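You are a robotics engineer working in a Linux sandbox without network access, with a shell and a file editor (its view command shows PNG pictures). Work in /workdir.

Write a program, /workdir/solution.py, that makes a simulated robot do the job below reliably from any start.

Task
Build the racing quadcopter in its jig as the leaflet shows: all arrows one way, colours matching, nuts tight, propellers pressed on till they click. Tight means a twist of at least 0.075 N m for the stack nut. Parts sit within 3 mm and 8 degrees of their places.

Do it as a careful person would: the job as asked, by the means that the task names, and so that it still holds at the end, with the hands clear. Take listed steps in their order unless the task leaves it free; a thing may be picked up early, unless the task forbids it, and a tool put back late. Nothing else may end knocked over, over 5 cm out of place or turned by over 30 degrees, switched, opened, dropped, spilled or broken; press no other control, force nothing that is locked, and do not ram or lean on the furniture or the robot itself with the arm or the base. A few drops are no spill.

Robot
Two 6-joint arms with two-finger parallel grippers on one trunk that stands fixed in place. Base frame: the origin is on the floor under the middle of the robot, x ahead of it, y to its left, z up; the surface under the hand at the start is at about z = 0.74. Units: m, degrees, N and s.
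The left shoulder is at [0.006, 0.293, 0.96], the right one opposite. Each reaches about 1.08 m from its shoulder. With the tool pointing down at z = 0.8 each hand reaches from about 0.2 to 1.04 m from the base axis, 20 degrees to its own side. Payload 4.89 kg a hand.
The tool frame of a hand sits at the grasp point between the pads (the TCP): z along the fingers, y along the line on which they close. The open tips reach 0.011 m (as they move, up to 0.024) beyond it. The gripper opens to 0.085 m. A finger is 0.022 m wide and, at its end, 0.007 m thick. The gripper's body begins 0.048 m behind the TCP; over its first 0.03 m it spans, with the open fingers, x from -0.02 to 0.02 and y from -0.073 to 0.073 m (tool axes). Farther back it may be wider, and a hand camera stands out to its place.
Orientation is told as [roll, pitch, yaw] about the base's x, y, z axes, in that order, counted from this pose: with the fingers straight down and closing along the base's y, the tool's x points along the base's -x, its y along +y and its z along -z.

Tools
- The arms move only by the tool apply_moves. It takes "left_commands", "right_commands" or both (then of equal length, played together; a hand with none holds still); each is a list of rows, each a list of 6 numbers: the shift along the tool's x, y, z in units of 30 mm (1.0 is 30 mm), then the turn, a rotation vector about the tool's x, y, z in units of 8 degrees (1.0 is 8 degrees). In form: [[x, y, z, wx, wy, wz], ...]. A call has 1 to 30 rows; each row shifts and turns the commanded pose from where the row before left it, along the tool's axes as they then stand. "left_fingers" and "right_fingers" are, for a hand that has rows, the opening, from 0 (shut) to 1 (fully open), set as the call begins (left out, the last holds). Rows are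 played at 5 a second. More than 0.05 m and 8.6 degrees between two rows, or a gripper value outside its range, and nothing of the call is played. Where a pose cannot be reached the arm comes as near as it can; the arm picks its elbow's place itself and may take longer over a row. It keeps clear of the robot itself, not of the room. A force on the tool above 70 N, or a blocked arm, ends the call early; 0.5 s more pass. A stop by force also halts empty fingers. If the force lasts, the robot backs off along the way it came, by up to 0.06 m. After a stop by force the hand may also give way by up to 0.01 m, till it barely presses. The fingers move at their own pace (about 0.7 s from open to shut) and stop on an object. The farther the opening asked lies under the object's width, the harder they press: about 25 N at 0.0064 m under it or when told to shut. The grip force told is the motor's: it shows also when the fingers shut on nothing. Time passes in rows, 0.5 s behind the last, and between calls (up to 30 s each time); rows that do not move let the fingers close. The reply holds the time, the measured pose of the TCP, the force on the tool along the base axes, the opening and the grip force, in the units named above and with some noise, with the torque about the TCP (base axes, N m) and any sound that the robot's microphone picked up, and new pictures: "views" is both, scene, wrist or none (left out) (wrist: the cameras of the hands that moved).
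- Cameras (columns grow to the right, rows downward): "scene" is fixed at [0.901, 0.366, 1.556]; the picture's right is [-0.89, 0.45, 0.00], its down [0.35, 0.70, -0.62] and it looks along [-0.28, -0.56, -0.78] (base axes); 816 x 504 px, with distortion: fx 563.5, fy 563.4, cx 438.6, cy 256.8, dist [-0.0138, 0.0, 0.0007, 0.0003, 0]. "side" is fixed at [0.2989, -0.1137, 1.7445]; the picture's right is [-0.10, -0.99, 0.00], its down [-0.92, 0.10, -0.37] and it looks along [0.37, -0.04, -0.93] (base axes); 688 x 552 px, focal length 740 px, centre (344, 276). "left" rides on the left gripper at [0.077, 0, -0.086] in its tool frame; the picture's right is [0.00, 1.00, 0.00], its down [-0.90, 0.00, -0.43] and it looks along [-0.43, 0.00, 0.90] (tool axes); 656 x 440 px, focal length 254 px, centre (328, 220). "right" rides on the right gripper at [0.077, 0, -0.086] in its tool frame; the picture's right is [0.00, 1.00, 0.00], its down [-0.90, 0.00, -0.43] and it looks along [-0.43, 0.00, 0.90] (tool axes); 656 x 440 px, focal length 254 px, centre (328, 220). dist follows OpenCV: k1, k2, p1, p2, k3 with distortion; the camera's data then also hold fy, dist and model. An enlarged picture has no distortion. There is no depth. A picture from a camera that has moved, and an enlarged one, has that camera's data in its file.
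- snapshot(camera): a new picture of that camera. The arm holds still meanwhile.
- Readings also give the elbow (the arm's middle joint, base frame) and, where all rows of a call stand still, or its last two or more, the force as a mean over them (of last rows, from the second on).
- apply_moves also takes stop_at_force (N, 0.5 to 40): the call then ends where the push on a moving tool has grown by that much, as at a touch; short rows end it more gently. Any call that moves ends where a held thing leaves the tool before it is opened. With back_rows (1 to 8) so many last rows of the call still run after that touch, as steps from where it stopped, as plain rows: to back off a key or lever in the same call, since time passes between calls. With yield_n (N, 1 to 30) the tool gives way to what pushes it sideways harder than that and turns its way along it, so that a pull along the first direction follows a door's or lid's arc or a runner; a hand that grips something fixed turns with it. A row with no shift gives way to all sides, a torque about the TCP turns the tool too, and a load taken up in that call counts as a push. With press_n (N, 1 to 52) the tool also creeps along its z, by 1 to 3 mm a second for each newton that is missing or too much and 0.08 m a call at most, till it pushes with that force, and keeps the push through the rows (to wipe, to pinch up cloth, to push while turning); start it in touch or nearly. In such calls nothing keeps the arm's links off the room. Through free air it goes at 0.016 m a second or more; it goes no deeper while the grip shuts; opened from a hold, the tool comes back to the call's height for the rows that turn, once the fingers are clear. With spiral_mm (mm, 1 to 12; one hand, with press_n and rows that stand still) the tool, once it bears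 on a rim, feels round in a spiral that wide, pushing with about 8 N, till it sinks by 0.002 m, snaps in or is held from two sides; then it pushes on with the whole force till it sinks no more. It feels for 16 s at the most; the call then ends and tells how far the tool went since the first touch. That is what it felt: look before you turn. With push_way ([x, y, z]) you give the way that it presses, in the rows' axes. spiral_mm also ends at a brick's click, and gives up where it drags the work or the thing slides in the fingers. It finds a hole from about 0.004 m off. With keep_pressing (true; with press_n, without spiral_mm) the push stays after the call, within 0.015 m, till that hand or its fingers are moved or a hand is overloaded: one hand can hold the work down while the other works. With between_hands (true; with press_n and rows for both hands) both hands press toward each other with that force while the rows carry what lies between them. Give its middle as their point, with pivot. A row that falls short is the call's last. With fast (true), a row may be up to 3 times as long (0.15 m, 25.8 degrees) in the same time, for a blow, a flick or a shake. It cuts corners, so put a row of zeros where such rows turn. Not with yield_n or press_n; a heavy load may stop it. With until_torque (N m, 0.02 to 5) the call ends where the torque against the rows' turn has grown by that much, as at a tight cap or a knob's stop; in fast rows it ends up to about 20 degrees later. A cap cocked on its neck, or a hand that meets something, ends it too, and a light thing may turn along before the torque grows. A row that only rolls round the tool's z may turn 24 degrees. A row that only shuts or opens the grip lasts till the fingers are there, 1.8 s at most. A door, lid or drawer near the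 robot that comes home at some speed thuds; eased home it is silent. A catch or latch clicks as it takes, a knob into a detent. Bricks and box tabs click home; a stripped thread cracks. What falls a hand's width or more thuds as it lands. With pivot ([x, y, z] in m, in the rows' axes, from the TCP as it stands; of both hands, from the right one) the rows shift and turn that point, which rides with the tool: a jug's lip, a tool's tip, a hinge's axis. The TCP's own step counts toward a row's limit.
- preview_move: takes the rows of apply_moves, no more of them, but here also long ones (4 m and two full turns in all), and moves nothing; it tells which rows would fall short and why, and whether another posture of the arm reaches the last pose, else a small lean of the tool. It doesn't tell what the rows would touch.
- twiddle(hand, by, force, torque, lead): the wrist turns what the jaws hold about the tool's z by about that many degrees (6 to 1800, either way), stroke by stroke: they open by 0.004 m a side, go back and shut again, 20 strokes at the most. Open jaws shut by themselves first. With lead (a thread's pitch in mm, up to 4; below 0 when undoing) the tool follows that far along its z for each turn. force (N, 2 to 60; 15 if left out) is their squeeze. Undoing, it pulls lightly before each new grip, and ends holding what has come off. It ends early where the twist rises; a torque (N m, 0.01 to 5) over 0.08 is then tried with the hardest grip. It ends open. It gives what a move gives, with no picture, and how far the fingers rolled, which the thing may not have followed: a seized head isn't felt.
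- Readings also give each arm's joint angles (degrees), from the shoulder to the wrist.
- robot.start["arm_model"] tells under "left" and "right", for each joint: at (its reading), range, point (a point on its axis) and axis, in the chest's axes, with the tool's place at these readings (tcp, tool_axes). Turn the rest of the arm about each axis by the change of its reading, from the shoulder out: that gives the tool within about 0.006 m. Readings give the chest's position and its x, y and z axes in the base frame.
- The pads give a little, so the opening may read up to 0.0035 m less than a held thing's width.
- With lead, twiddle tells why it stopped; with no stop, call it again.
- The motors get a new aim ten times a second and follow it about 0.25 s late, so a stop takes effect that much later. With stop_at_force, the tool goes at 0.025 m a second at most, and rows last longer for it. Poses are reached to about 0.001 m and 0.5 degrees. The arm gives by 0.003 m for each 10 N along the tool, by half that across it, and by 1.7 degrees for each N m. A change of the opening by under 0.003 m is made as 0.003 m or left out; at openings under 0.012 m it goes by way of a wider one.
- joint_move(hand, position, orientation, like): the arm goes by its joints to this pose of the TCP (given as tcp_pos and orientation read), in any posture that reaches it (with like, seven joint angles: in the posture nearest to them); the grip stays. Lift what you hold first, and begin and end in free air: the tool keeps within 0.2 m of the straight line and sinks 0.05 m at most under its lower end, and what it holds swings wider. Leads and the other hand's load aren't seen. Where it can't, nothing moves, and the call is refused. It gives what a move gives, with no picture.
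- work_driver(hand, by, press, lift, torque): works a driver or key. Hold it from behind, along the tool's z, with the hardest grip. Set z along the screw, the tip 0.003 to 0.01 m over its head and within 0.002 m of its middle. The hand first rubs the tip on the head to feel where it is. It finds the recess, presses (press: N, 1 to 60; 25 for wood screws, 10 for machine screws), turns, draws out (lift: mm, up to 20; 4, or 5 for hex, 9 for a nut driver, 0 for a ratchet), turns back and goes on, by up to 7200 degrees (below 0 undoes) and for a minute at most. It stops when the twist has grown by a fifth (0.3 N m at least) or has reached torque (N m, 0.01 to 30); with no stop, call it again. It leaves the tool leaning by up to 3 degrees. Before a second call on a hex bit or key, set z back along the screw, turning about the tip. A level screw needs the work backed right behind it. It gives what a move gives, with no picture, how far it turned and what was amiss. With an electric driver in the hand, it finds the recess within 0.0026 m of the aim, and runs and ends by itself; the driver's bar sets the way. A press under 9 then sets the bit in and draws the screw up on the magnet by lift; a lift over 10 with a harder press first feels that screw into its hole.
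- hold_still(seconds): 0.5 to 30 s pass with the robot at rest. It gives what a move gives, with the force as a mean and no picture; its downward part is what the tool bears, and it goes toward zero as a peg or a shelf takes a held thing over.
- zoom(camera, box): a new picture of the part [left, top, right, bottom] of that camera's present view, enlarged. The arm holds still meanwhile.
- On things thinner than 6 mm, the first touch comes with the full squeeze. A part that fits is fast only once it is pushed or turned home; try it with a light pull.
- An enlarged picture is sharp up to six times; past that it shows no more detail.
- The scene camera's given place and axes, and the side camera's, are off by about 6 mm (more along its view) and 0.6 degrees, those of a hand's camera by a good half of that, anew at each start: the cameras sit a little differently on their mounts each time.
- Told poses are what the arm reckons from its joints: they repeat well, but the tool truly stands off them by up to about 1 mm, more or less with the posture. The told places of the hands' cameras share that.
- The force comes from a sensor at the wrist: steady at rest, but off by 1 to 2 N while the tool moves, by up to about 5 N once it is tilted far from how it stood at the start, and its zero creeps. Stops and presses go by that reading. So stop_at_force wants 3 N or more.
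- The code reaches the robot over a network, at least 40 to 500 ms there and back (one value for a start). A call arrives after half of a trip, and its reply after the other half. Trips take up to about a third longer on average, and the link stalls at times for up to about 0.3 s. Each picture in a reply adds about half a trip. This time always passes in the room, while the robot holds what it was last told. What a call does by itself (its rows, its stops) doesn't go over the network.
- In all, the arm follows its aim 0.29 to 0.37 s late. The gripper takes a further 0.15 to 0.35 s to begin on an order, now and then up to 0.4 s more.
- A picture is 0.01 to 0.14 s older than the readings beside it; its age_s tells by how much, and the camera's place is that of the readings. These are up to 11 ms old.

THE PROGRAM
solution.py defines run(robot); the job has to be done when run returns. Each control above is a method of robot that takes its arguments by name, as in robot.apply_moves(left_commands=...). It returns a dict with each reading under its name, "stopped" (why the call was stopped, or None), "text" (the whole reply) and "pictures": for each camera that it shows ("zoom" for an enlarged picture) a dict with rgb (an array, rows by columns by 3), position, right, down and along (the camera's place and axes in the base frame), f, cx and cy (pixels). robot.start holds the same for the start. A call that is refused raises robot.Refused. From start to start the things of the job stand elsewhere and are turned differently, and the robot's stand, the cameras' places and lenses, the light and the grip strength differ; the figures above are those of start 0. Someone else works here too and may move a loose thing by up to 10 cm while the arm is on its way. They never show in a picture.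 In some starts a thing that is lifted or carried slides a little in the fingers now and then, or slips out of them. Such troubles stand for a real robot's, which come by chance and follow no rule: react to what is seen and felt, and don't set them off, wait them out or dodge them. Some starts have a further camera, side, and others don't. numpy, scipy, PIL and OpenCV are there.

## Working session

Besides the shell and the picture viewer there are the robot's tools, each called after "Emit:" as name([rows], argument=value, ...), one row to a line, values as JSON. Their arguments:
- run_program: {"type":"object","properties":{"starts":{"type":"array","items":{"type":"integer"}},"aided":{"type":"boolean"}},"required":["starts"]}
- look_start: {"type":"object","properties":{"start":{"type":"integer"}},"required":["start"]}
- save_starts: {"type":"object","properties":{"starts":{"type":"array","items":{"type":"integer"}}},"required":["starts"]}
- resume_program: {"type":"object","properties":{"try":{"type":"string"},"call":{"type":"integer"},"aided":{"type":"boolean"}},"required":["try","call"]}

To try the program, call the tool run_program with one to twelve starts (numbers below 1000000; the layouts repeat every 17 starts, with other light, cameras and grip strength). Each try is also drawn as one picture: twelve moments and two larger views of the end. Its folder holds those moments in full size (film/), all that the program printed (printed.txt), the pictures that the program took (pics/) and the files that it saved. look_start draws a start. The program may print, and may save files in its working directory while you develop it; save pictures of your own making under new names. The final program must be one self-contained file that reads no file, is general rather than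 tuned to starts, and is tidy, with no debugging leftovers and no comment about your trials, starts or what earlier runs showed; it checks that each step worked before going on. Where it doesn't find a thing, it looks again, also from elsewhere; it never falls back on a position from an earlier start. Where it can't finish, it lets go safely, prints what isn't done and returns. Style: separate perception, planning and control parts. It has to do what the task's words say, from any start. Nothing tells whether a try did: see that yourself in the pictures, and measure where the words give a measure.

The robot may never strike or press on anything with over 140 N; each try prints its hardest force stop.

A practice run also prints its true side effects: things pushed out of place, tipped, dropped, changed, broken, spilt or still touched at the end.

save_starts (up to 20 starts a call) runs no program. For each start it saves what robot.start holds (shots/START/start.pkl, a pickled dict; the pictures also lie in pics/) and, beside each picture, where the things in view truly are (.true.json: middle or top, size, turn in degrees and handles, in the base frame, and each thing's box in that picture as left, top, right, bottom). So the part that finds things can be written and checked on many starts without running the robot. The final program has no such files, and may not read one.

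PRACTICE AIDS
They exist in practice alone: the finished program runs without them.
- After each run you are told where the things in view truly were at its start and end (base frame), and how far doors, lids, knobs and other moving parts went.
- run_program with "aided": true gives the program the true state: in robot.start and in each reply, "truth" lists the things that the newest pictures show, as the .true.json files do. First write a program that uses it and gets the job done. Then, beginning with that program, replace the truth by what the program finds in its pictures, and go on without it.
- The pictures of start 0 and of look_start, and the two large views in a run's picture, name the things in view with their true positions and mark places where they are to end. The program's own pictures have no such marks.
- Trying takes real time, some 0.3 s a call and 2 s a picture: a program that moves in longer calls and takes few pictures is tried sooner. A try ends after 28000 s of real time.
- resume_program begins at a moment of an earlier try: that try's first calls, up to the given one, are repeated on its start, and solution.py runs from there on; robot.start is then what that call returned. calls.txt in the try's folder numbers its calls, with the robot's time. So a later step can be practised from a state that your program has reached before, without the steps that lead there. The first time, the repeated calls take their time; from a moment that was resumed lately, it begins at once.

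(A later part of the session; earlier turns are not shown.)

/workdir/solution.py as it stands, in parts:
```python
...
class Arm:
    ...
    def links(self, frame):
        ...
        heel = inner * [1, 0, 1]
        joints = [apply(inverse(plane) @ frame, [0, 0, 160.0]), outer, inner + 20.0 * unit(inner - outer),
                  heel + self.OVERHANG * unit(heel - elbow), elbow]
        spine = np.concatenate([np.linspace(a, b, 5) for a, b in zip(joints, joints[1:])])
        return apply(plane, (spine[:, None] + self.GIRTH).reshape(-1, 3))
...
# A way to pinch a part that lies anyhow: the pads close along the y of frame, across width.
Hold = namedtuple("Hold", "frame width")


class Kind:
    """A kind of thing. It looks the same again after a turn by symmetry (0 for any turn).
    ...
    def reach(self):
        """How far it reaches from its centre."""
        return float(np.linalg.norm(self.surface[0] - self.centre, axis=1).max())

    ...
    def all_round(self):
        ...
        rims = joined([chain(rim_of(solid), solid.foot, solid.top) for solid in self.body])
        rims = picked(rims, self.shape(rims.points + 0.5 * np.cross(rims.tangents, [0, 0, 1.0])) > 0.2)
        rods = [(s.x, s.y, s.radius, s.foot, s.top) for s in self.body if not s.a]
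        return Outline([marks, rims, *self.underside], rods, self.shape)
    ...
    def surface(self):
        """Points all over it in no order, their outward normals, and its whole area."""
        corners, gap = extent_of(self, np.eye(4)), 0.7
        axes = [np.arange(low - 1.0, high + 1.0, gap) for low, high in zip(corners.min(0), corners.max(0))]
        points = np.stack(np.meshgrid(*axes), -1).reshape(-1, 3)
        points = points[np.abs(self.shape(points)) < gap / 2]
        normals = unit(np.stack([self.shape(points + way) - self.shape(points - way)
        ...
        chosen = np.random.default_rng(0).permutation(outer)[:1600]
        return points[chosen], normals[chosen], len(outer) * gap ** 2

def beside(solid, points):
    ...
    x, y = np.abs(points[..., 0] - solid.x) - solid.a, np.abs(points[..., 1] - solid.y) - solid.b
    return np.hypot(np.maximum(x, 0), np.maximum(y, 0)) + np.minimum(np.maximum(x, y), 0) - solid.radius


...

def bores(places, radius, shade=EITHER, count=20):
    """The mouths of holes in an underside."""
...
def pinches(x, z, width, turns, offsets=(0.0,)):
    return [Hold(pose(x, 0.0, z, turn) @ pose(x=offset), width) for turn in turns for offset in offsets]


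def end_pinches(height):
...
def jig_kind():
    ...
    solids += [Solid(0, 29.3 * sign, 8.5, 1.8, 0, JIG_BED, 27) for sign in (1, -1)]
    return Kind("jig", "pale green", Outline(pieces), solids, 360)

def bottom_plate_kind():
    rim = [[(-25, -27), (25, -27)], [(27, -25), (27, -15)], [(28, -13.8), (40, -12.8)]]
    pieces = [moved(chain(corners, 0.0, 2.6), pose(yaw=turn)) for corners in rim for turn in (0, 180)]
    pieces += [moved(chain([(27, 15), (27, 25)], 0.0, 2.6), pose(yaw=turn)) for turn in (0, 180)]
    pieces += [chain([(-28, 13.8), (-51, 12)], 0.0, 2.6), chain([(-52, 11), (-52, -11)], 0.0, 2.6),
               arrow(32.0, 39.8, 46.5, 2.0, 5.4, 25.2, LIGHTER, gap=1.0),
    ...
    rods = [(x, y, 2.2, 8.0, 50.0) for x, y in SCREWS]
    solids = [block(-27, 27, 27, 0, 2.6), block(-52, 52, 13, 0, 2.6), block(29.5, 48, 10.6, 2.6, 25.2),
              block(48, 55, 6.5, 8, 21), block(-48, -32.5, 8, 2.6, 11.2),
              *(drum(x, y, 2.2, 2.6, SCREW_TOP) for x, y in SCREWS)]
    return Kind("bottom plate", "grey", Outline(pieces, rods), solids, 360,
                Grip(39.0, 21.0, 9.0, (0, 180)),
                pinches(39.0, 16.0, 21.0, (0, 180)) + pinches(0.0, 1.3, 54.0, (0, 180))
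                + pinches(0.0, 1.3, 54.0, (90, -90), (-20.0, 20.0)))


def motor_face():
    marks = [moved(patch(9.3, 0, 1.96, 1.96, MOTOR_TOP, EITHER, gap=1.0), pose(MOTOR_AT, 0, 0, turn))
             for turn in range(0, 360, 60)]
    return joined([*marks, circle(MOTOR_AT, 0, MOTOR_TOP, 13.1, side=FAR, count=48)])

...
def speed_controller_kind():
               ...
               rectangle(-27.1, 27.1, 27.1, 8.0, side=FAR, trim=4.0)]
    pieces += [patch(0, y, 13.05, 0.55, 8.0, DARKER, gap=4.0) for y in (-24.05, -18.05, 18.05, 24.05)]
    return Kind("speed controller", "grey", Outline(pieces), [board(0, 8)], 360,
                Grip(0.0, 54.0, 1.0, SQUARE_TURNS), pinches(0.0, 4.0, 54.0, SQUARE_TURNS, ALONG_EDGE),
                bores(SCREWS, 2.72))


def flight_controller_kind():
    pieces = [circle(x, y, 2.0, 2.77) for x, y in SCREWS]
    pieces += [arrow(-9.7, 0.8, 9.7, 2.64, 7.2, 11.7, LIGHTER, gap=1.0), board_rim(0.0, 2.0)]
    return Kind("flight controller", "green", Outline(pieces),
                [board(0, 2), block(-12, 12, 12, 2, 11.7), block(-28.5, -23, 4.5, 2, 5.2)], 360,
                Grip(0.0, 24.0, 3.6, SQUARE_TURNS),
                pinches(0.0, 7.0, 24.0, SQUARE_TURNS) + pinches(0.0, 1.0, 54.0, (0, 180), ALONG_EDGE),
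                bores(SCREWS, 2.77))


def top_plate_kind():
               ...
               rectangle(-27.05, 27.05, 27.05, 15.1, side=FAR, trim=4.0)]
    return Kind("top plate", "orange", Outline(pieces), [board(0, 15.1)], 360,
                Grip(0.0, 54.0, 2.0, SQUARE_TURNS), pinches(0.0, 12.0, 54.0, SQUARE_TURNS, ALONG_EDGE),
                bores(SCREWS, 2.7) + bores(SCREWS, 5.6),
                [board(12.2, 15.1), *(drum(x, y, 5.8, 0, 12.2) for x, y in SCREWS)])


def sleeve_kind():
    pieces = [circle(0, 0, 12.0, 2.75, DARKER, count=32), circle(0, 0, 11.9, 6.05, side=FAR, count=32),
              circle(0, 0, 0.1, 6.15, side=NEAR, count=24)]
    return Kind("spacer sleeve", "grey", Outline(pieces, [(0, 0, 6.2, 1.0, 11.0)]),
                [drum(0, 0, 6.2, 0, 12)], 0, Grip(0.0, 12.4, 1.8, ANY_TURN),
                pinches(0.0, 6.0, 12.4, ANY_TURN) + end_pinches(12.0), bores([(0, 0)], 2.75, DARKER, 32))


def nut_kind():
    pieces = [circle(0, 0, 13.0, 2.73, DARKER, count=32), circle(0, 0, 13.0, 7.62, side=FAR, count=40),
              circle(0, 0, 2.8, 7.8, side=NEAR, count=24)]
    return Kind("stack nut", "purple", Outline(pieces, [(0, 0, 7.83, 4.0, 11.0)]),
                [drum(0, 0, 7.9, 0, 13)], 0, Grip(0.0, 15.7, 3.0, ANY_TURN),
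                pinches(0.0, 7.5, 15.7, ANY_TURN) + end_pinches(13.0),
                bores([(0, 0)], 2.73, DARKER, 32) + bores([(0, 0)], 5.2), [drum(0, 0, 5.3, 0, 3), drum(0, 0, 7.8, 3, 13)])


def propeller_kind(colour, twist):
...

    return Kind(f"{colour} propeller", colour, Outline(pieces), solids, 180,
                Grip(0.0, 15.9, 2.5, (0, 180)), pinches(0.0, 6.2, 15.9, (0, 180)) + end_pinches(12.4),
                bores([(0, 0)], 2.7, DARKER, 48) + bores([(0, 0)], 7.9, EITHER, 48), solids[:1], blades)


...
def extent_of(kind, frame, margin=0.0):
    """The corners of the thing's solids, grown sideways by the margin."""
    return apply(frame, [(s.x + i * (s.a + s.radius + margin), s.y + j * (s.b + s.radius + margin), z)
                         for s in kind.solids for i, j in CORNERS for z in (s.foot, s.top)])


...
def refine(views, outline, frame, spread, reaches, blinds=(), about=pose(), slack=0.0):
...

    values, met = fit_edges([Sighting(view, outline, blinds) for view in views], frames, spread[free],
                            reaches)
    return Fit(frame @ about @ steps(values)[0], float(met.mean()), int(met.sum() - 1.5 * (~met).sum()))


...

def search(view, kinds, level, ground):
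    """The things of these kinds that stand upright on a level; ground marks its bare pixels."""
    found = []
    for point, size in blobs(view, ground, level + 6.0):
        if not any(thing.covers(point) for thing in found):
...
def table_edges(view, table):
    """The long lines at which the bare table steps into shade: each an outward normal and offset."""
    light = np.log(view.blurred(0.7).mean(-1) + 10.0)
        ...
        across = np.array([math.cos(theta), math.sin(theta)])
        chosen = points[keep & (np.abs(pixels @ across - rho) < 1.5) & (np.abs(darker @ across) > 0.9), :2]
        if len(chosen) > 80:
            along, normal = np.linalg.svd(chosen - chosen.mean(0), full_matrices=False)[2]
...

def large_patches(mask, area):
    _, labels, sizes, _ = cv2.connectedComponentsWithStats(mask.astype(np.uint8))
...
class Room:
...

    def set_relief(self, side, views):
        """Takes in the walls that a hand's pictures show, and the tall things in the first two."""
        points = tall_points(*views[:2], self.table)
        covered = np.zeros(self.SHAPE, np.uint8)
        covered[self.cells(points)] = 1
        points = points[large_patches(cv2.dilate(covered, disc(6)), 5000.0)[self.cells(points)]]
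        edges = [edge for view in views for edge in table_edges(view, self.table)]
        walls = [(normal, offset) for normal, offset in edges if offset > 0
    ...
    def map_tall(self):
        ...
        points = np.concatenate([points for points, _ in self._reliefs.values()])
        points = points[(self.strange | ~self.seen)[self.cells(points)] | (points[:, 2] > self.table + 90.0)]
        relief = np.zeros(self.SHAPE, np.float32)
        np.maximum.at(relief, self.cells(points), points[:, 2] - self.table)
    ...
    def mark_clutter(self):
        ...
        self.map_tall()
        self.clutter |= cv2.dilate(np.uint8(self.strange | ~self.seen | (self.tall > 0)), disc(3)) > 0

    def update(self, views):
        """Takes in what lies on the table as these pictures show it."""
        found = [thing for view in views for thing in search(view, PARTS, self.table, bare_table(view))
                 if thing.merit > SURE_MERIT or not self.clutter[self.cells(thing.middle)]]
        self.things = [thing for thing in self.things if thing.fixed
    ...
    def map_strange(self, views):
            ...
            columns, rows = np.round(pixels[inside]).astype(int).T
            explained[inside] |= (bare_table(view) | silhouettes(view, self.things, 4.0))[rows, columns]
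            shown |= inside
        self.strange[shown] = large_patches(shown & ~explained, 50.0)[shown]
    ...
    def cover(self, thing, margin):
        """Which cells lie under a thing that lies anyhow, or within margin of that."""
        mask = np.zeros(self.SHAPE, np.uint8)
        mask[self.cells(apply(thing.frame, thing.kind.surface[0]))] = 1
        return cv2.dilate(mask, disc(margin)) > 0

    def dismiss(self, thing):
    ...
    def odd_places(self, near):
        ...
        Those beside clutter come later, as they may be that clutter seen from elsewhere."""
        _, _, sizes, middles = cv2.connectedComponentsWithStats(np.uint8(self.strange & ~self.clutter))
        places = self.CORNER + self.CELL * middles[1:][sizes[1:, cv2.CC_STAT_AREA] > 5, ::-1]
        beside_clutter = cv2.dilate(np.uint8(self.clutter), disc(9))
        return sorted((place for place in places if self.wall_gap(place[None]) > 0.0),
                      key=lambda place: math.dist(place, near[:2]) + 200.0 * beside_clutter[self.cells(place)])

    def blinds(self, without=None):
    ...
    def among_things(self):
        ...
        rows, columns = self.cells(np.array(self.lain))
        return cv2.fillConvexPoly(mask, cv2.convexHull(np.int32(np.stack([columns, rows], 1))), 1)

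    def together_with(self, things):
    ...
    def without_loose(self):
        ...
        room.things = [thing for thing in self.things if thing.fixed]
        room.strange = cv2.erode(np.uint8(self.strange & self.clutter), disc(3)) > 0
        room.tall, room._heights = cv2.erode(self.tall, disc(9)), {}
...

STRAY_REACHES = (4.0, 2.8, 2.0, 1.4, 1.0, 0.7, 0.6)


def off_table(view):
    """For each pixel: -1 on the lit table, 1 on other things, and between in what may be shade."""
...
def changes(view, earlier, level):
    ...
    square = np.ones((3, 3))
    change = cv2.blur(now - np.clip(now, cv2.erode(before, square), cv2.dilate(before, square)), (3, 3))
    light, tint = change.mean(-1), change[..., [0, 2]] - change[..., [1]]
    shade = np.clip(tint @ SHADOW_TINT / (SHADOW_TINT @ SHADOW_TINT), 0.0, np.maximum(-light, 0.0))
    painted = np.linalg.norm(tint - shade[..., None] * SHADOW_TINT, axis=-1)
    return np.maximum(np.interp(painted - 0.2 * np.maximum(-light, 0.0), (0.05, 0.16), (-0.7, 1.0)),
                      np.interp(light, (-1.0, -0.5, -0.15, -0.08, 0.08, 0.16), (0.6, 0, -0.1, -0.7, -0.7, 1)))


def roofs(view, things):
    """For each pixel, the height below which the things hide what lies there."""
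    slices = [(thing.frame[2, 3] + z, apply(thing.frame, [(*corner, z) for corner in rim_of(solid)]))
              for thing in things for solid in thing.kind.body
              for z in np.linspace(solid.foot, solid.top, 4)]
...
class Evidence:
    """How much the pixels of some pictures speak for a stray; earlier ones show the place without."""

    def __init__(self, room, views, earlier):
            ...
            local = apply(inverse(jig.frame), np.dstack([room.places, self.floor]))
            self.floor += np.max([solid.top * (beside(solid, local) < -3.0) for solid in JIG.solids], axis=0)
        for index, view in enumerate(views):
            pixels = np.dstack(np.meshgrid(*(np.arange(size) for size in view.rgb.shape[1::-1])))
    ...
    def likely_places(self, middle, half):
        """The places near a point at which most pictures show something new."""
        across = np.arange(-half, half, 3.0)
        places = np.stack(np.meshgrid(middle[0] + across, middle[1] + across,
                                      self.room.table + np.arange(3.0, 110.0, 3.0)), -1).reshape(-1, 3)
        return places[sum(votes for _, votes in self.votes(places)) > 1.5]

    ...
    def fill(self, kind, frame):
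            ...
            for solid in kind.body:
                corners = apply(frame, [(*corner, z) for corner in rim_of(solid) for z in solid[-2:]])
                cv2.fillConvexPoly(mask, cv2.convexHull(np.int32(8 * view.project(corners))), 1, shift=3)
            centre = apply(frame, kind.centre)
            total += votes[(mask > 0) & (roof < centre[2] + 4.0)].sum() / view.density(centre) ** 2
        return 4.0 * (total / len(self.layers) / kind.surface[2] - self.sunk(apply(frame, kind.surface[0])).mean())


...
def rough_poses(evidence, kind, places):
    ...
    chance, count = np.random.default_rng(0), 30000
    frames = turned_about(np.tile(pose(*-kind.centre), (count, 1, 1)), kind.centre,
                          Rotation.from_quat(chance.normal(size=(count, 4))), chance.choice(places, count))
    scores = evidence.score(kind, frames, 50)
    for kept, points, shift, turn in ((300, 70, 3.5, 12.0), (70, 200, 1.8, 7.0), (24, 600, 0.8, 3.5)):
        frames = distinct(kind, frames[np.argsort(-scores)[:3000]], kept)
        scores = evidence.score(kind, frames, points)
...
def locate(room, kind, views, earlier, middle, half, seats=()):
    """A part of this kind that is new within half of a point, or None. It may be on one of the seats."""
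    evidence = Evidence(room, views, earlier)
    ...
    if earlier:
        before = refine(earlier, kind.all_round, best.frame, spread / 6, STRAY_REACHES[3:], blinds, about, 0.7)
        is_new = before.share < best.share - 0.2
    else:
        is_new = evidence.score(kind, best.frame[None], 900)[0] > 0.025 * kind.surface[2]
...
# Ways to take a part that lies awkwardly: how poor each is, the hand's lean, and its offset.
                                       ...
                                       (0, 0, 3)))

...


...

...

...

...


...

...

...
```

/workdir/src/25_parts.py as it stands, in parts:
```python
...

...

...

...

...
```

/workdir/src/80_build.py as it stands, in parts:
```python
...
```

```bash
cd /workdir && cp -r src bak/src_028 && cp solution.py /tmp/before.py && cat > dev/sub.py <<'E'
import glob
def sub(n,old,new):
    f=glob.glob(f'/workdir/src/{n}_*.py')[0]; s=open(f).read(); assert s.count(old)==1,(f,old,s.count(old)); open(f,'w').write(s.replace(old,new))
E
python3 - <<'E'
exec(open('/workdir/dev/sub.py').read())
sub(15,'''        joints = [apply(inverse(plane) @ frame, [0, 0, 160.0]), outer, inner + 20.0 * unit(inner - outer),
                  heel + self.OVERHANG * unit(heel - elbow), elbow]''',
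'''        joints = [apply(inverse(plane) @ frame, [0, 0, 160.0]), outer,
                  inner + 20.0 * unit(inner - outer), heel + self.OVERHANG * unit(heel - elbow),
                  elbow]''')
sub(25,'''        rims = picked(rims, self.shape(rims.points + 0.5 * np.cross(rims.tangents, [0, 0, 1.0])) > 0.2)
''','''        outward = np.cross(rims.tangents, [0, 0, 1.0])
        rims = picked(rims, self.shape(rims.points + 0.5 * outward) > 0.2)
''')
sub(25,'''        axes = [np.arange(low - 1.0, high + 1.0, gap) for low, high in zip(corners.min(0), corners.max(0))]
''','''        axes = [np.arange(low - 1.0, high + 1.0, gap)
                for low, high in zip(corners.min(0), corners.max(0))]
''')
sub(25,'''    return np.hypot(np.maximum(x, 0), np.maximum(y, 0)) + np.minimum(np.maximum(x, y), 0) - solid.radius
''','''    within = np.minimum(np.maximum(x, y), 0)
    return np.hypot(np.maximum(x, 0), np.maximum(y, 0)) + within - solid.radius
''')
sub(25,'''    return [Hold(pose(x, 0.0, z, turn) @ pose(x=offset), width) for turn in turns for offset in offsets]
''','''    return [Hold(pose(x, 0.0, z, turn) @ pose(x=offset), width)
            for turn in turns for offset in offsets]
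''')
sub(25,'''    pieces = [moved(chain(corners, 0.0, 2.6), pose(yaw=turn)) for corners in rim for turn in (0, 180)]
''','''    pieces = [moved(chain(corners, 0.0, 2.6), pose(yaw=turn))
              for corners in rim for turn in (0, 180)]
''')
sub(25,'''    solids = [block(-27, 27, 27, 0, 2.6), block(-52, 52, 13, 0, 2.6), block(29.5, 48, 10.6, 2.6, 25.2),
              block(48, 55, 6.5, 8, 21), block(-48, -32.5, 8, 2.6, 11.2),
              *(drum(x, y, 2.2, 2.6, SCREW_TOP) for x, y in SCREWS)]
    return Kind("bottom plate", "grey", Outline(pieces, rods), solids, 360,
                Grip(39.0, 21.0, 9.0, (0, 180)),
                pinches(39.0, 16.0, 21.0, (0, 180)) + pinches(0.0, 1.3, 54.0, (0, 180))
                + pinches(0.0, 1.3, 54.0, (90, -90), (-20.0, 20.0)))
''','''    solids = [block(-27, 27, 27, 0, 2.6), block(-52, 52, 13, 0, 2.6),
              block(29.5, 48, 10.6, 2.6, 25.2), block(48, 55, 6.5, 8, 21),
              block(-48, -32.5, 8, 2.6, 11.2), *(drum(x, y, 2.2, 2.6, SCREW_TOP) for x, y in SCREWS)]
    return Kind("bottom plate", "grey", Outline(pieces, rods), solids, symmetry=360,
                grip=Grip(39.0, 21.0, 9.0, (0, 180)),
                holds=pinches(39.0, 16.0, 21.0, (0, 180)) + pinches(0.0, 1.3, 54.0, (0, 180))
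                + pinches(0.0, 1.3, 54.0, (90, -90), (-20.0, 20.0)))
'''.replace('''block(-48, -32.5, 8, 2.6, 11.2), *(drum''','''block(-48, -32.5, 8, 2.6, 11.2),
              *(drum'''))
sub(25,'''    marks = [moved(patch(9.3, 0, 1.96, 1.96, MOTOR_TOP, EITHER, gap=1.0), pose(MOTOR_AT, 0, 0, turn))
             for turn in range(0, 360, 60)]
''','''    mark = patch(9.3, 0, 1.96, 1.96, MOTOR_TOP, EITHER, gap=1.0)
    marks = [moved(mark, pose(MOTOR_AT, 0, 0, turn)) for turn in range(0, 360, 60)]
''')
sub(25,'''solids, 360,
                Grip(MOTOR_AT, 28.0, 8.5, ANY_TURN),
                pinches(MOTOR_AT, 15.0, 28.0, ANY_TURN) + pinches(70.0, 2.3, 15.0, (0, 180), (-9, 9)),
                bores([(12.7, 0), (28.3, 0)], 2.5))
''','''solids, symmetry=360,
                grip=Grip(MOTOR_AT, 28.0, 8.5, ANY_TURN),
                holds=pinches(MOTOR_AT, 15.0, 28.0, ANY_TURN)
                + pinches(70.0, 2.3, 15.0, (0, 180), (-9, 9)),
                underside=bores([(12.7, 0), (28.3, 0)], 2.5))
''')
sub(25,'''    pieces += [patch(0, y, 13.05, 0.55, 8.0, DARKER, gap=4.0) for y in (-24.05, -18.05, 18.05, 24.05)]
    return Kind("speed controller", "grey", Outline(pieces), [board(0, 8)], 360,
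                Grip(0.0, 54.0, 1.0, SQUARE_TURNS), pinches(0.0, 4.0, 54.0, SQUARE_TURNS, ALONG_EDGE),
                bores(SCREWS, 2.72))
''','''    pieces += [patch(0, y, 13.05, 0.55, 8.0, DARKER, gap=4.0)
               for y in (-24.05, -18.05, 18.05, 24.05)]
    return Kind("speed controller", "grey", Outline(pieces), [board(0, 8)], symmetry=360,
                grip=Grip(0.0, 54.0, 1.0, SQUARE_TURNS),
                holds=pinches(0.0, 4.0, 54.0, SQUARE_TURNS, ALONG_EDGE),
                underside=bores(SCREWS, 2.72))
''')
sub(25,'''    return Kind("flight controller", "green", Outline(pieces),
                [board(0, 2), block(-12, 12, 12, 2, 11.7), block(-28.5, -23, 4.5, 2, 5.2)], 360,
                Grip(0.0, 24.0, 3.6, SQUARE_TURNS),
                pinches(0.0, 7.0, 24.0, SQUARE_TURNS) + pinches(0.0, 1.0, 54.0, (0, 180), ALONG_EDGE),
                bores(SCREWS, 2.77))
''','''    solids = [board(0, 2), block(-12, 12, 12, 2, 11.7), block(-28.5, -23, 4.5, 2, 5.2)]
    return Kind("flight controller", "green", Outline(pieces), solids, symmetry=360,
                grip=Grip(0.0, 24.0, 3.6, SQUARE_TURNS),
                holds=pinches(0.0, 7.0, 24.0, SQUARE_TURNS)
                + pinches(0.0, 1.0, 54.0, (0, 180), ALONG_EDGE),
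                underside=bores(SCREWS, 2.77))
''')
sub(25,'''[board(0, 15.1)], 360,
                Grip(0.0, 54.0, 2.0, SQUARE_TURNS), pinches(0.0, 12.0, 54.0, SQUARE_TURNS, ALONG_EDGE),
                bores(SCREWS, 2.7) + bores(SCREWS, 5.6),
                [board(12.2, 15.1), *(drum(x, y, 5.8, 0, 12.2) for x, y in SCREWS)])
''','''[board(0, 15.1)], symmetry=360,
                grip=Grip(0.0, 54.0, 2.0, SQUARE_TURNS),
                holds=pinches(0.0, 12.0, 54.0, SQUARE_TURNS, ALONG_EDGE),
                underside=bores(SCREWS, 2.7) + bores(SCREWS, 5.6),
                body=[board(12.2, 15.1), *(drum(x, y, 5.8, 0, 12.2) for x, y in SCREWS)])
''')
sub(25,'''    pieces = [circle(0, 0, 12.0, 2.75, DARKER, count=32), circle(0, 0, 11.9, 6.05, side=FAR, count=32),
''','''    pieces = [circle(0, 0, 12.0, 2.75, DARKER, count=32),
              circle(0, 0, 11.9, 6.05, side=FAR, count=32),
''')
sub(25,'''[drum(0, 0, 6.2, 0, 12)], 0, Grip(0.0, 12.4, 1.8, ANY_TURN),
                pinches(0.0, 6.0, 12.4, ANY_TURN) + end_pinches(12.0), bores([(0, 0)], 2.75, DARKER, 32))
''','''[drum(0, 0, 6.2, 0, 12)], symmetry=0, grip=Grip(0.0, 12.4, 1.8, ANY_TURN),
                holds=pinches(0.0, 6.0, 12.4, ANY_TURN) + end_pinches(12.0),
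                underside=bores([(0, 0)], 2.75, DARKER, 32))
''')
sub(25,'''    pieces = [circle(0, 0, 13.0, 2.73, DARKER, count=32), circle(0, 0, 13.0, 7.62, side=FAR, count=40),
''','''    pieces = [circle(0, 0, 13.0, 2.73, DARKER, count=32),
              circle(0, 0, 13.0, 7.62, side=FAR, count=40),
''')
sub(25,'''[drum(0, 0, 7.9, 0, 13)], 0, Grip(0.0, 15.7, 3.0, ANY_TURN),
                pinches(0.0, 7.5, 15.7, ANY_TURN) + end_pinches(13.0),
                bores([(0, 0)], 2.73, DARKER, 32) + bores([(0, 0)], 5.2), [drum(0, 0, 5.3, 0, 3), drum(0, 0, 7.8, 3, 13)])
''','''[drum(0, 0, 7.9, 0, 13)], symmetry=0, grip=Grip(0.0, 15.7, 3.0, ANY_TURN),
                holds=pinches(0.0, 7.5, 15.7, ANY_TURN) + end_pinches(13.0),
                underside=bores([(0, 0)], 2.73, DARKER, 32) + bores([(0, 0)], 5.2),
                body=[drum(0, 0, 5.3, 0, 3), drum(0, 0, 7.8, 3, 13)])
''')
sub(25,'''solids, 180,
                Grip(0.0, 15.9, 2.5, (0, 180)), pinches(0.0, 6.2, 15.9, (0, 180)) + end_pinches(12.4),
                bores([(0, 0)], 2.7, DARKER, 48) + bores([(0, 0)], 7.9, EITHER, 48), solids[:1], blades)
''','''solids, symmetry=180,
                grip=Grip(0.0, 15.9, 2.5, (0, 180)),
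                holds=pinches(0.0, 6.2, 15.9, (0, 180)) + end_pinches(12.4),
                underside=bores([(0, 0)], 2.7, DARKER, 48) + bores([(0, 0)], 7.9, EITHER, 48),
                body=solids[:1], blades=blades)
''')
sub(25,'Outline(pieces), solids, 360)','Outline(pieces), solids, symmetry=360)')
sub(25,'''    return apply(frame, [(s.x + i * (s.a + s.radius + margin), s.y + j * (s.b + s.radius + margin), z)
''','''    return apply(frame, [(s.x + i * (s.a + s.radius + margin),
                          s.y + j * (s.b + s.radius + margin), z)
''')
sub(35,'''    values, met = fit_edges([Sighting(view, outline, blinds) for view in views], frames, spread[free],
                            reaches)
    return Fit(frame @ about @ steps(values)[0], float(met.mean()), int(met.sum() - 1.5 * (~met).sum()))
''','''    sightings = [Sighting(view, outline, blinds) for view in views]
    values, met = fit_edges(sightings, frames, spread[free], reaches)
    support = int(met.sum() - 1.5 * (~met).sum())
    return Fit(frame @ about @ steps(values)[0], float(met.mean()), support)
''')
sub(45,'"""The long lines at which the bare table steps into shade: each an outward normal and offset."""','"""The long lines where the bare table steps into shade: each an outward normal and offset."""')
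sub(45,'''        chosen = points[keep & (np.abs(pixels @ across - rho) < 1.5) & (np.abs(darker @ across) > 0.9), :2]
''','''        on_line = (np.abs(pixels @ across - rho) < 1.5) & (np.abs(darker @ across) > 0.9)
        chosen = points[keep & on_line, :2]
''')
sub(45,'''        points = points[(self.strange | ~self.seen)[self.cells(points)] | (points[:, 2] > self.table + 90.0)]
''','''        unexplained = (self.strange | ~self.seen)[self.cells(points)]
        points = points[unexplained | (points[:, 2] > self.table + 90.0)]
''')
sub(45,'''        self.clutter |= cv2.dilate(np.uint8(self.strange | ~self.seen | (self.tall > 0)), disc(3)) > 0
''','''        self.clutter |= grown(self.strange | ~self.seen | (self.tall > 0), 3)
''')
sub(45,'''def large_patches(''','''def grown(mask, margin):
    return cv2.dilate(mask.astype(np.uint8), disc(margin)) > 0


def shrunk(mask, margin):
    return cv2.erode(mask.astype(np.uint8), disc(margin)) > 0


def large_patches(''')
sub(45,'''        covered = np.zeros(self.SHAPE, np.uint8)
        covered[self.cells(points)] = 1
        points = points[large_patches(cv2.dilate(covered, disc(6)), 5000.0)[self.cells(points)]]
''','''        points = points[large_patches(grown(self.under(points), 6), 5000.0)[self.cells(points)]]
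''')
sub(45,'''    def set_relief(''','''    def under(self, points):
        """Which cells lie under the points."""
        mask = np.zeros(self.SHAPE, bool)
        mask[self.cells(points)] = True
        return mask

    def set_relief(''')
sub(45,'''        mask = np.zeros(self.SHAPE, np.uint8)
        mask[self.cells(apply(thing.frame, thing.kind.surface[0]))] = 1
        return cv2.dilate(mask, disc(margin)) > 0
''','''        return grown(self.under(apply(thing.frame, thing.kind.surface[0])), margin)
''')
sub(45,'''        found = [thing for view in views for thing in search(view, PARTS, self.table, bare_table(view))
''','''        found = [thing for view in views for thing in search(view, PARTS, self.table)
''')
sub(40,'''def search(view, kinds, level, ground):
    """The things of these kinds that stand upright on a level; ground marks its bare pixels."""
    found = []
    for point, size in blobs(view, ground, level + 6.0):''','''def search(view, kinds, level):
    """The things of these kinds that stand upright on the table, which is at that level."""
    found = []
    for point, size in blobs(view, bare_table(view), level + 6.0):''')
sub(70,'search(view, [JIG], self.room.table, bare_table(view))','search(view, [JIG], self.room.table)')
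sub(45,'''            explained[inside] |= (bare_table(view) | silhouettes(view, self.things, 4.0))[rows, columns]
''','''            known = bare_table(view) | silhouettes(view, self.things, 4.0)
            explained[inside] |= known[rows, columns]
''')
sub(45,'''        _, _, sizes, middles = cv2.connectedComponentsWithStats(np.uint8(self.strange & ~self.clutter))
        places = self.CORNER + self.CELL * middles[1:][sizes[1:, cv2.CC_STAT_AREA] > 5, ::-1]
        beside_clutter = cv2.dilate(np.uint8(self.clutter), disc(9))
        return sorted((place for place in places if self.wall_gap(place[None]) > 0.0),
                      key=lambda place: math.dist(place, near[:2]) + 200.0 * beside_clutter[self.cells(place)])
''','''        new = np.uint8(self.strange & ~self.clutter)
        _, _, sizes, middles = cv2.connectedComponentsWithStats(new)
        places = self.CORNER + self.CELL * middles[1:][sizes[1:, cv2.CC_STAT_AREA] > 5, ::-1]
        doubt = 200.0 * grown(self.clutter, 9)
        return sorted((place for place in places if self.wall_gap(place[None]) > 0.0),
                      key=lambda place: math.dist(place, near[:2]) + doubt[self.cells(place)])
''')
sub(45,'cv2.erode(np.uint8(self.strange & self.clutter), disc(3)) > 0','shrunk(self.strange & self.clutter, 3)')
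sub(45,'''        return cv2.fillConvexPoly(mask, cv2.convexHull(np.int32(np.stack([columns, rows], 1))), 1)
''','''        hull = cv2.convexHull(np.int32(np.stack([columns, rows], 1)))
        return cv2.fillConvexPoly(mask, hull, 1) > 0
''')
sub(50,'''    clear = cv2.erode((room.seen & ~room.strange).astype(np.uint8), disc(45)) & room.among_things()
    places = room.places[::6, ::6][clear[::6, ::6] > 0]
''','''    clear = shrunk(room.seen & ~room.strange, 45) & room.among_things()
    places = room.places[::6, ::6][clear[::6, ::6]]
''')
sub(47,'''    change = cv2.blur(now - np.clip(now, cv2.erode(before, square), cv2.dilate(before, square)), (3, 3))
''','''    nearest = np.clip(now, cv2.erode(before, square), cv2.dilate(before, square))
    change = cv2.blur(now - nearest, (3, 3))
''')
sub(47,'''    return np.maximum(np.interp(painted - 0.2 * np.maximum(-light, 0.0), (0.05, 0.16), (-0.7, 1.0)),
                      np.interp(light, (-1.0, -0.5, -0.15, -0.08, 0.08, 0.16), (0.6, 0, -0.1, -0.7, -0.7, 1)))
''','''    by_tint = np.interp(painted - 0.2 * np.maximum(-light, 0.0), (0.05, 0.16), (-0.7, 1.0))
    by_light = np.interp(light, (-1.0, -0.5, -0.15, -0.08, 0.08, 0.16),
                         (0.6, 0.0, -0.1, -0.7, -0.7, 1.0))
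    return np.maximum(by_tint, by_light)
''')
sub(47,'''    slices = [(thing.frame[2, 3] + z, apply(thing.frame, [(*corner, z) for corner in rim_of(solid)]))
''','''    slices = [(thing.frame[2, 3] + z, apply(thing.frame, rim_at(solid, z)))
''')
sub(25,'''def bores(''','''def rim_at(solid, *heights):
    return [(*corner, z) for corner in rim_of(solid) for z in heights]


def bores(''')
sub(47,'"""How much the pixels of some pictures speak for a stray; earlier ones show the place without."""','"""How much the pixels of some pictures speak for a stray; earlier ones show no stray."""')
sub(47,'''            self.floor += np.max([solid.top * (beside(solid, local) < -3.0) for solid in JIG.solids], axis=0)
''','''            tops = [solid.top * (beside(solid, local) < -3.0) for solid in JIG.solids]
            self.floor += np.max(tops, axis=0)
''')
sub(47,'''        across = np.arange(-half, half, 3.0)
        places = np.stack(np.meshgrid(middle[0] + across, middle[1] + across,
                                      self.room.table + np.arange(3.0, 110.0, 3.0)), -1).reshape(-1, 3)
''','''        across, heights = np.arange(-half, half, 3.0), self.room.table + np.arange(3.0, 110.0, 3.0)
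        grid = np.meshgrid(middle[0] + across, middle[1] + across, heights)
        places = np.stack(grid, -1).reshape(-1, 3)
''')
sub(47,'''                corners = apply(frame, [(*corner, z) for corner in rim_of(solid) for z in solid[-2:]])
                cv2.fillConvexPoly(mask, cv2.convexHull(np.int32(8 * view.project(corners))), 1, shift=3)
''','''                corners = view.project(apply(frame, rim_at(solid, solid.foot, solid.top)))
                cv2.fillConvexPoly(mask, cv2.convexHull(np.int32(8 * corners)), 1, shift=3)
''')
sub(47,'''        return 4.0 * (total / len(self.layers) / kind.surface[2] - self.sunk(apply(frame, kind.surface[0])).mean())
''','''        sunk = self.sunk(apply(frame, kind.surface.points)).mean()
        return 4.0 * (total / len(self.layers) / kind.surface.area - sunk)
''')
sub(47,'''    frames = turned_about(np.tile(pose(*-kind.centre), (count, 1, 1)), kind.centre,
                          Rotation.from_quat(chance.normal(size=(count, 4))), chance.choice(places, count))
    scores = evidence.score(kind, frames, 50)
    for kept, points, shift, turn in ((300, 70, 3.5, 12.0), (70, 200, 1.8, 7.0), (24, 600, 0.8, 3.5)):
''','''    turns = Rotation.from_quat(chance.normal(size=(count, 4)))
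    frames = turned_about(np.tile(pose(*-kind.centre), (count, 1, 1)), kind.centre, turns,
                          chance.choice(places, count))
    scores = evidence.score(kind, frames, 50)
    for kept, points, shift, turn in ROUGH_ROUNDS:
''')
sub(47,'''STRAY_REACHES = (4.0, 2.8, 2.0, 1.4, 1.0, 0.7, 0.6)
''','''STRAY_REACHES = (4.0, 2.8, 2.0, 1.4, 1.0, 0.7, 0.6)
# The rounds of the rough search: the poses kept, the points scored, and the steps in mm and degrees.
ROUGH_ROUNDS = ((300, 70, 3.5, 12.0), (70, 200, 1.8, 7.0), (24, 600, 0.8, 3.5))
'''.replace('the poses kept, the points scored, and the steps in mm and degrees','poses kept, points scored, and the steps in mm and degrees'))
sub(47,'"""A part of this kind that is new within half of a point, or None. It may be on one of the seats."""','"""A part of this kind that is new within half of a point, or None. It may be on a seat."""')
sub(47,'''        before = refine(earlier, kind.all_round, best.frame, spread / 6, STRAY_REACHES[3:], blinds, about, 0.7)
''','''        before = refine(earlier, kind.all_round, best.frame, spread / 6, STRAY_REACHES[3:], blinds,
                        about, 0.7)
''')
sub(50,'''GRASP_VARIANTS = sorted((abs(lean) / 20.0 + np.abs(offset) @ [0.08, 0.3, 0.2], lean, offset)
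                        for lean in (0, 10, -10, 20, -20, 30, -30, 40, -40)
                        for offset in ((0, 0, 0), (6, 0, 0), (-6, 0, 0), (0, 2.5, 1.5), (0, -2.5, 1.5),
                                       (0, 0, 3)))
''','''GRASP_VARIANTS = sorted(
    (abs(lean) / 20.0 + np.abs(offset) @ [0.08, 0.3, 0.2], lean, offset)
    for lean in (0, 10, -10, 20, -20, 30, -30, 40, -40)
    for offset in ((0, 0, 0), (6, 0, 0), (-6, 0, 0), (0, 2.5, 1.5), (0, -2.5, 1.5), (0, 0, 3)))
''')
sub(50,'"""Poses from start to goal that lift the points, given in the hand\'s axes, over what is between."""','"""Poses from start to goal that lift the points, in the hand\'s axes, over what is between."""')
sub(50,'"""A pose with the camera looking at the target from as near to the offset as there is room for."""','"""A pose with the camera looking at the target from as near the offset as there is room for."""')
sub(50,'''    return next((frame for frame in frames if is_open(room, arm, frame)), eye_pose(home, target, 0.0))
''','''    return next((frame for frame in frames if is_open(room, arm, frame)),
                eye_pose(home, target, 0.0))
''')
sub(50,'"""The ways in which a part can be taken at all, the best first: each an arm and a hand\'s pose."""','"""The ways to take a part at all, the best first: each an arm and its hand\'s pose."""')
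sub(50,'''    for spot in free_spots(room, fitter, thing) if grasps else ():''','''    opening = thing.kind.grip.width + GRASP_GAP
    for spot in free_spots(room, fitter, thing) if grasps else ():''')
sub(50,'spot @ frame, thing.kind.grip.width + GRASP_GAP, thing) >= 4.0','spot @ frame, opening, thing) >= 4.0')
sub(55,'# How far the finger tips pass the middle of a hold, and the pads stand aside: each with how poor it is.','# How far the finger tips pass the middle of a hold, and the pads stand aside; and how poor each is.')
sub(55,'''                least = left[SETTING_LEANS[:, 2, :3] @ offset + hand_low > part_low].min(initial=999.0)
                options.append((max(least - 8.0, 0.0) / 14.0 + (tilt / 50.0) ** 2 + roll + off_middle
                                + shallow + askew, hold, turned @ pose(*offset)))
''','''                hand_clear = SETTING_LEANS[:, 2, :3] @ offset + hand_low > part_low
                least = left[hand_clear].min(initial=999.0)
                cost = max(least - 8.0, 0.0) / 14.0 + (tilt / 50.0) ** 2 + roll + off_middle
                options.append((cost + shallow + askew, hold, turned @ pose(*offset)))
''')
sub(55,'''        return all(thing.kind.shape(apply(inverse(thing.frame) @ hand, hand_skin(round(opening)))).min()
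                   > 0.8 for hand in hands)
''','''        points = hand_skin(round(opening))
        return all(thing.kind.shape(apply(inverse(thing.frame) @ hand, points)).min() > 0.8
                   for hand in hands)
''')
sub(55,'"""The hand\'s pose in which a pinched stray meets a free part of the table, as upright as can be."""','"""The hand\'s pose in which a pinched stray meets the free table, as upright as can be."""')
sub(55,'''                hand = pose(x, y, room.table + lifts[index], arm.heading(pose(x, y)) + roll) @ turned
''','''                yaw = arm.heading(pose(x, y)) + roll
                hand = pose(x, y, room.table + lifts[index], yaw) @ turned
''')
sub(60,'''        self.aim = self.aim @ nudge(error if reply["stopped"] or np.abs(error).max() > 1.5 else error / 2)
''','''        astray = reply["stopped"] or np.abs(error).max() > 1.5
        self.aim = self.aim @ nudge(error if astray else error / 2)
''')
sub(60,'"""Comes down to the goal until a point, given in the hand\'s axes, is well over its place."""','"""Comes down to the goal until a point, in the hand\'s axes, is right over its place."""')
sub(60,'"""Goes slowly to the goal unless it meets that much force first. Tells whether it met it."""','"""Goes slowly to the goal unless that much force stops it. Tells whether it was stopped."""')
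sub(70,'''        for x, y in ((650, -200), (650, -400), (650, 0), (500, -200), (800, -200), (500, -400), (500, 0)):
''','''        """Looks over the table for the jig, first where the right hand works best."""
        places = itertools.product((650.0, 500.0, 800.0), (-200.0, -400.0, 0.0, -600.0, 200.0))
        for x, y in places:
''')
sub(70,'''            frames = (pose(*middle, heading) @ leaning(-back) @ pose(yaw=yaw) @ leaning(share * lean)
                      @ pose(17.0, 0.0, height)
                      for back in (0, 12, 24, 36) for height in (155.0, 200.0) for share in (1.0, 0.4))
''','''            frames = (pose(*middle, heading) @ leaning(-back) @ pose(yaw=yaw)
                      @ leaning(share * lean) @ pose(17.0, 0.0, height)
                      for back in (0, 12, 24, 36) for height in (155, 200) for share in (1.0, 0.4))
''')
sub(70,'''        return [view for hand in (self.left, self.right) for view in self.tile_views(self.use(hand), shift)]
''','''        """Pictures of the whole table, with the tiles shifted that far."""
        return [view for hand in (self.left, self.right)
                for view in self.tile_views(self.use(hand), shift)]
''')
sub(70,'''        return [self.look_down(hand, point[0] + ahead, point[1], TILE_HALF, 360.0) for ahead in (-70.0, 70.0)]
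''','''        return [self.look_down(hand, point[0] + ahead, point[1], TILE_HALF, 360.0)
                for ahead in (-70.0, 70.0)]
''')
sub(75,'''            self.room.map_strange(self.scout.look_around(near) if shift is None else self.scout.survey(shift))
''','''            views = self.scout.look_around(near) if shift is None else self.scout.survey(shift)
            self.room.map_strange(views)
''')
sub(75,'"""Makes a stray a loose part again. Should it lie on one of the seats, it is returned instead."""','"""Makes a stray a loose part again. One that lies on one of the seats is returned instead."""'.replace('One that lies on one of the seats is returned instead','If it lies on one of the seats, returns it instead'))
sub(75,'"""Tries to move a stray to a free spot, as upright as can be. Tells whether it did not slip."""','"""Tries to move a stray to a free spot, as upright as can be. Tells False if it slipped."""')
sub(80,'"""The loose parts of a kind, the nearest first; doubtful ones only where there are no others."""','"""The loose parts of a kind, the nearest first; doubtful ones only for want of others."""')
sub(80,'''        return sorted((thing for thing in things if thing.merit >= min(SURE_MERIT, things[0].merit)),
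''','''        least = min(SURE_MERIT, things[0].merit)
        return sorted((thing for thing in things if thing.merit >= least),
''')
sub(80,'''                return grasp.turn if self.take(self.scout.use(self.hand), thing, grasp.frame) else None
''','''                taken = self.take(self.scout.use(self.hand), thing, grasp.frame)
                return grasp.turn if taken else None
''')
sub(80,'"""Moves a part to where it can be taken in the room as it will be. Tells whether it tried."""','"""Moves a part to where it can be taken in the later room. Tells whether it found a way."""')
sub(80,'''        plan = plan_shift(later, self.hand.arm, thing, any_grasps(self.room, list(hands), thing), place)
''','''        grasps = any_grasps(self.room, list(hands), thing)
        plan = plan_shift(later, self.hand.arm, thing, grasps, place)
''')
sub(80,'''        fit = refine([view], kind.outline, thing.frame, [5, 5, 0.05, 0, 0, 5 if kind.symmetry else 0],
                     (7.0, 5.0, 3.0, *FINE_REACHES), about=pose(kind.grip.x))
''','''        spread = [5, 5, 0.05, 0, 0, 5 if kind.symmetry else 0]
        fit = refine([view], kind.outline, thing.frame, spread, (7.0, 5.0, 3.0, *FINE_REACHES),
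                     about=pose(kind.grip.x))
''')
sub(80,'''            hand.move(raised(goal, 22.0 if kind is BOTTOM_PLATE else core_of(kind)[0].top + 4.0), stride=20.0)
''','''            over_it = 22.0 if kind is BOTTOM_PLATE else core_of(kind)[0].top + 4.0
            hand.move(raised(goal, over_it), stride=20.0)
''')
sub(80,'''                    hand.load = Load(thing, pose(y=-apply(held, [grip.x, 0.0, 0.0])[1]) @ held, grip.width)
''','''                    centring = pose(y=-apply(held, [grip.x, 0.0, 0.0])[1])
                    hand.load = Load(thing, centring @ held, grip.width)
''')
sub(80,'''        fit = refine([view], kind.outline, view.hand @ frame, [1.5, 1.5, 0.05, 0, 0, 2 if kind.symmetry else 0],
                     FINE_REACHES, about=pose(kind.grip.x))
''','''        spread = [1.5, 1.5, 0.05, 0, 0, 2 if kind.symmetry else 0]
        fit = refine([view], kind.outline, view.hand @ frame, spread, FINE_REACHES,
                     about=pose(kind.grip.x))
''')
sub(80,'''            return refine([view], kind.outline, start, spread, (5.0, 3.0, *FINE_REACHES), about=pads)
''','''            return refine([view], kind.outline, start, spread, (5, 3, *FINE_REACHES), about=pads)
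''')
sub(80,'''        fit = best_of(refine([view], carrier.kind.outline, carrier.frame @ pose(20.0, yaw=swing) @ pose(-20.0),
                             [1, 1, 0.3, 0, 0, 0.7], FINE_REACHES, blinds, pose(*seat.frame[:3, 3]))
                      for swing in swings)
''','''        starts = [carrier.frame @ pose(20.0, yaw=swing) @ pose(-20.0) for swing in swings]
        fit = best_of(refine([view], carrier.kind.outline, start, [1, 1, 0.3, 0, 0, 0.7],
                             FINE_REACHES, blinds, pose(*seat.frame[:3, 3])) for start in starts)
''')
sub(80,'''            return apply(self.carrier(seat).frame, [(x, y, z) for x, y in SCREWS for z in (35.0, 56.0)])
''','''            screw_ends = [(x, y, z) for x, y in SCREWS for z in (35.0, 56.0)]
            return apply(self.carrier(seat).frame, screw_ends)
''')
sub(80,'"""Brings the part in the hand onto its seat, makes it fast and lets go. Tells whether it did."""','"""Brings the held part onto its seat, makes it fast and lets go. Tells whether it did."""')
sub(80,'''        goals = [plate.frame @ grasp_frame(grip, turn, offset=(0.0, 0.0, 5.0)) for turn in grip.turns]
''','''        goals = [raised(plate.frame, 5.0) @ grasp_frame(grip, turn) for turn in grip.turns]
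''')
sub(80,'''        view = self.hand.look(np.concatenate([extent_of(kind, place, 6.0), self.surroundings(seat)]))
        spread = [1, 1, 2, 1, 1, 1.5] if kind.symmetry else [0.6, 0.6, 2, 0, 0, 0]
        fit = best_of(refine([view], kind.outline, start, spread, (3.0, *FINE_REACHES), self.room.blinds(),
                             pose(kind.grip.x)) for start in (place, levelled(thing.frame, place[2, 3])))
''','''        view = self.hand.look(np.vstack([extent_of(kind, place, 6.0), self.surroundings(seat)]))
        spread = [1, 1, 2, 1, 1, 1.5] if kind.symmetry else [0.6, 0.6, 2, 0, 0, 0]
        fit = best_of(refine([view], kind.outline, start, spread, (3.0, *FINE_REACHES),
                             self.room.blinds(), pose(kind.grip.x))
                      for start in (place, levelled(thing.frame, place[2, 3])))
''')
# named fields for the surface
sub(25,'''Hold = namedtuple("Hold", "frame width")
''','''Hold = namedtuple("Hold", "frame width")
# Points all over a thing in no order, their outward normals, and the thing's whole area.
Surface = namedtuple("Surface", "points normals area")
''')
sub(25,'''        """Points all over it in no order, their outward normals, and its whole area."""
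''','')
sub(25,'return points[chosen], normals[chosen], len(outer) * gap ** 2','return Surface(points[chosen], normals[chosen], len(outer) * gap ** 2)')
E
sed -i 's/surface\[0\]/surface.points/g; s/surface\[2\]/surface.area/g' src/*.py; python3 dev/build.py;  awk 'length>100 && !/^ *note\(/ {print substr(FILENAME,5,2)":"FNR":"$0}' src/*.py; grep -n "core_of" src/*.py | cut -c1-140
```

```text
built 2523 lines
unused: ['motor_arm_kind'] []
src/25_parts.py:46:        core = core_of(self)[0]
src/25_parts.py:307:def core_of(kind):
src/40_search.py:48:    core, radius = core_of(kind)
src/40_search.py:83:    core, radius = core_of(kind)
src/40_search.py:113:    core, radius = core_of(kind)
src/80_build.py:166:            over_it = 22.0 if kind is BOTTOM_PLATE else core_of(kind)[0].top + 4.0
src/80_build.py:320:        top = apply(thing.frame, [0.0, 0.0, core_of(thing.kind)[0].top + tip_depth(0.0)])
```

```bash
cd /workdir && python3 - <<'E'
exec(open('/workdir/dev/sub.py').read())
sub(25,'''    @cached_property
    def centre(self):
        core = core_of(self)[0]
        return np.array([core.x, 0.0, (core.foot + core.top) / 2])
''','''    @cached_property
    def core(self):
        """Its stoutest solid."""
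        return max(self.solids, key=girth)

    @cached_property
    def centre(self):
        return np.array([self.core.x, 0.0, (self.core.foot + self.core.top) / 2])
''')
sub(25,'''def core_of(kind):
    """The solid in which the largest circle fits, and that circle's radius."""
    solid = max(kind.solids, key=lambda s: min(s.a, s.b) + s.radius)
    return solid, min(solid.a, solid.b) + solid.radius


''','')
sub(25,'''def beside(solid, points):''','''def girth(solid):
    """The radius of the largest circle that fits into a solid."""
    return min(solid.a, solid.b) + solid.radius


def beside(solid, points):''')
s=open('src/40_search.py').read(); open('src/40_search.py','w').write(s.replace('core, radius = core_of(kind)','core, radius = kind.core, girth(kind.core)'))
sub(80,'core_of(kind)[0].top','kind.core.top')
sub(80,'core_of(thing.kind)[0].top','thing.kind.core.top')
sub(80,'''    try:
        builder.build()
    except Trouble as trouble:
        left = ", ".join(seat.kind.name for seat in builder.seats[len(builder.fitted):])
        print(f"Stopped, because {trouble}. Not fitted: {left or 'nothing'}.")
    builder.withdraw()''','''    try:
        builder.build()
    except Exception as trouble:        # whatever went wrong, the hands still have to let go
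        left = ", ".join(seat.kind.name for seat in builder.seats[len(builder.fitted):])
        print(f"Stopped by {trouble!r}. Not fitted: {left or 'nothing'}.")
        note("ERROR", __import__("traceback").format_exc())
    builder.withdraw()''')
E
python3 dev/build.py; grep -n "core_of\|search(" dev/*.py | cut -c1-100; for d in runs/02[1378]_* runs/019_* runs/020_*; do grep -B3 "^SLIP" $d/trace.txt 2>/dev/null | grep -E "^SLIP|left the" | sed -e 's/F=.*stopped/stopped/' | cut -c1-150 | sed "s|^|${d:5} |"; done | head -50
```

```text
built 2526 lines
unused: ['motor_arm_kind'] []
dev/e12.py:19:    J=search(v,[JIG],740.)[0].frame; print(f6(J))
dev/t_cases.py:11:        if not re.search(pat,c['kind']) or (only and str(i) not in only.split(',')
dev/t_plan.py:7:    head=T[:T.index('STOCK')] if 'STOCK' in T else T[:re.search('CONFIRM|FLIP',T).st
dev/t_plan.py:9:    jig=eval(re.search(r'CALIB right.*?\] (\[.*\])',T).group(1)); cal={s:T[:T.index(
dev/t_search.py:9:    J=search(V[8],[JIG],740.)[0]
dev/t_search.py:17:        A+=[(i,f) for f in search(V[i],KINDS,740.)]
dev/t_search.py:20:        c=apply(f.frame,[core_of(f.kind)[0].x,0,0])
dev/t_swing.py:12:            pics=[int(re.search(r'pic(\d+)',x).group(1)) for x in T[i:i+8] if ' pi
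dev/t_yaw.py:11:            pics=[int(re.search(r'pic(\d+)',x).group(1)) for x in T[i:i+8] if ' pic'
023_start0   #506 t=1369.9 apply r 2  p=[452.2, -475.7, 805.3] o=[0.0, -0.2, -99.1] stopped in row 2 (right hand): the held thing left the tool; the commanded po
023_start0 SLIP blue propeller [452.29, -476.04, 778.57, 80.84, 0.0, 0.0]
023_start13   #155 t=266.4 apply r 3  p=[503.2, -114.6, 820.2] o=[0.0, 0.0, -53.3] stopped in row 3 (right hand): the held thing left the tool; the commanded pose
023_start13 SLIP blue motor arm [436.15, -27.16, 787.95, -52.48, 0.0, 0.0]
023_start13   #221 t=392.9 apply r 3  p=[792.6, 77.3, 819.9] o=[0.0, 0.1, 104.3] stopped in row 3 (right hand): the held thing left the tool; the commanded pose i
023_start13 SLIP red motor arm [821.54, -29.61, 788.13, 105.23, 0.0, -0.0]
023_start2   #230 t=375.9 apply r 7  p=[663.1, -181.4, 850.0] o=[0.0, -0.2, 77.4] stopped in row 7 (right hand): the held thing left the tool; the commanded pose
023_start2 SLIP speed controller [662.93, -181.9, 828.52, -102.9, -0.08, 0.12]
023_start2   #286 t=485.3 apply r 2  p=[735.7, -62.5, 802.9] o=[0.1, 0.1, 45.4] stopped in row 2 (right hand): the held thing left the tool; the commanded pose i
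023_start2 SLIP spacer sleeve [735.49, -62.64, 776.97, -0.0, -0.0, -0.0]
023_start7   #236 t=373.7 apply r 13  p=[746.6, -79.0, 800.9] o=[-0.1, 0.1, -15.8] stopped in row 1 (right hand): the held thing left the tool; the commanded pos
023_start7 SLIP speed controller [746.45, -78.86, 779.6, 164.4, -0.0, -0.0]
023_start7   #572 t=1474.7 apply r 17  p=[610.3, -306.0, 838.8] o=[-0.2, -0.2, -0.5] stopped in row 11 (right hand): the held thing left the tool; the commanded 
023_start7 SLIP red propeller [610.1, -306.04, 811.66, 179.75, -0.1, -0.2]
027_start52   #132 t=237.4 apply r 3  p=[817.2, -65.3, 821.1] o=[0.1, -0.3, -69.9] stopped in row 3 (right hand): the held thing left the tool; the commanded pose
027_start52 SLIP blue motor arm [779.16, 38.23, 788.61, -69.77, 0.13, -0.06]
028_start49   #209 t=356.0 apply r 3  p=[793.3, 77.9, 820.5] o=[-0.3, -0.2, 163.4] stopped in row 3 (right hand): the held thing left the tool; the commanded pose
028_start49 SLIP red motor arm [898.33, 46.18, 788.25, 163.34, -0.0, -0.0]
```

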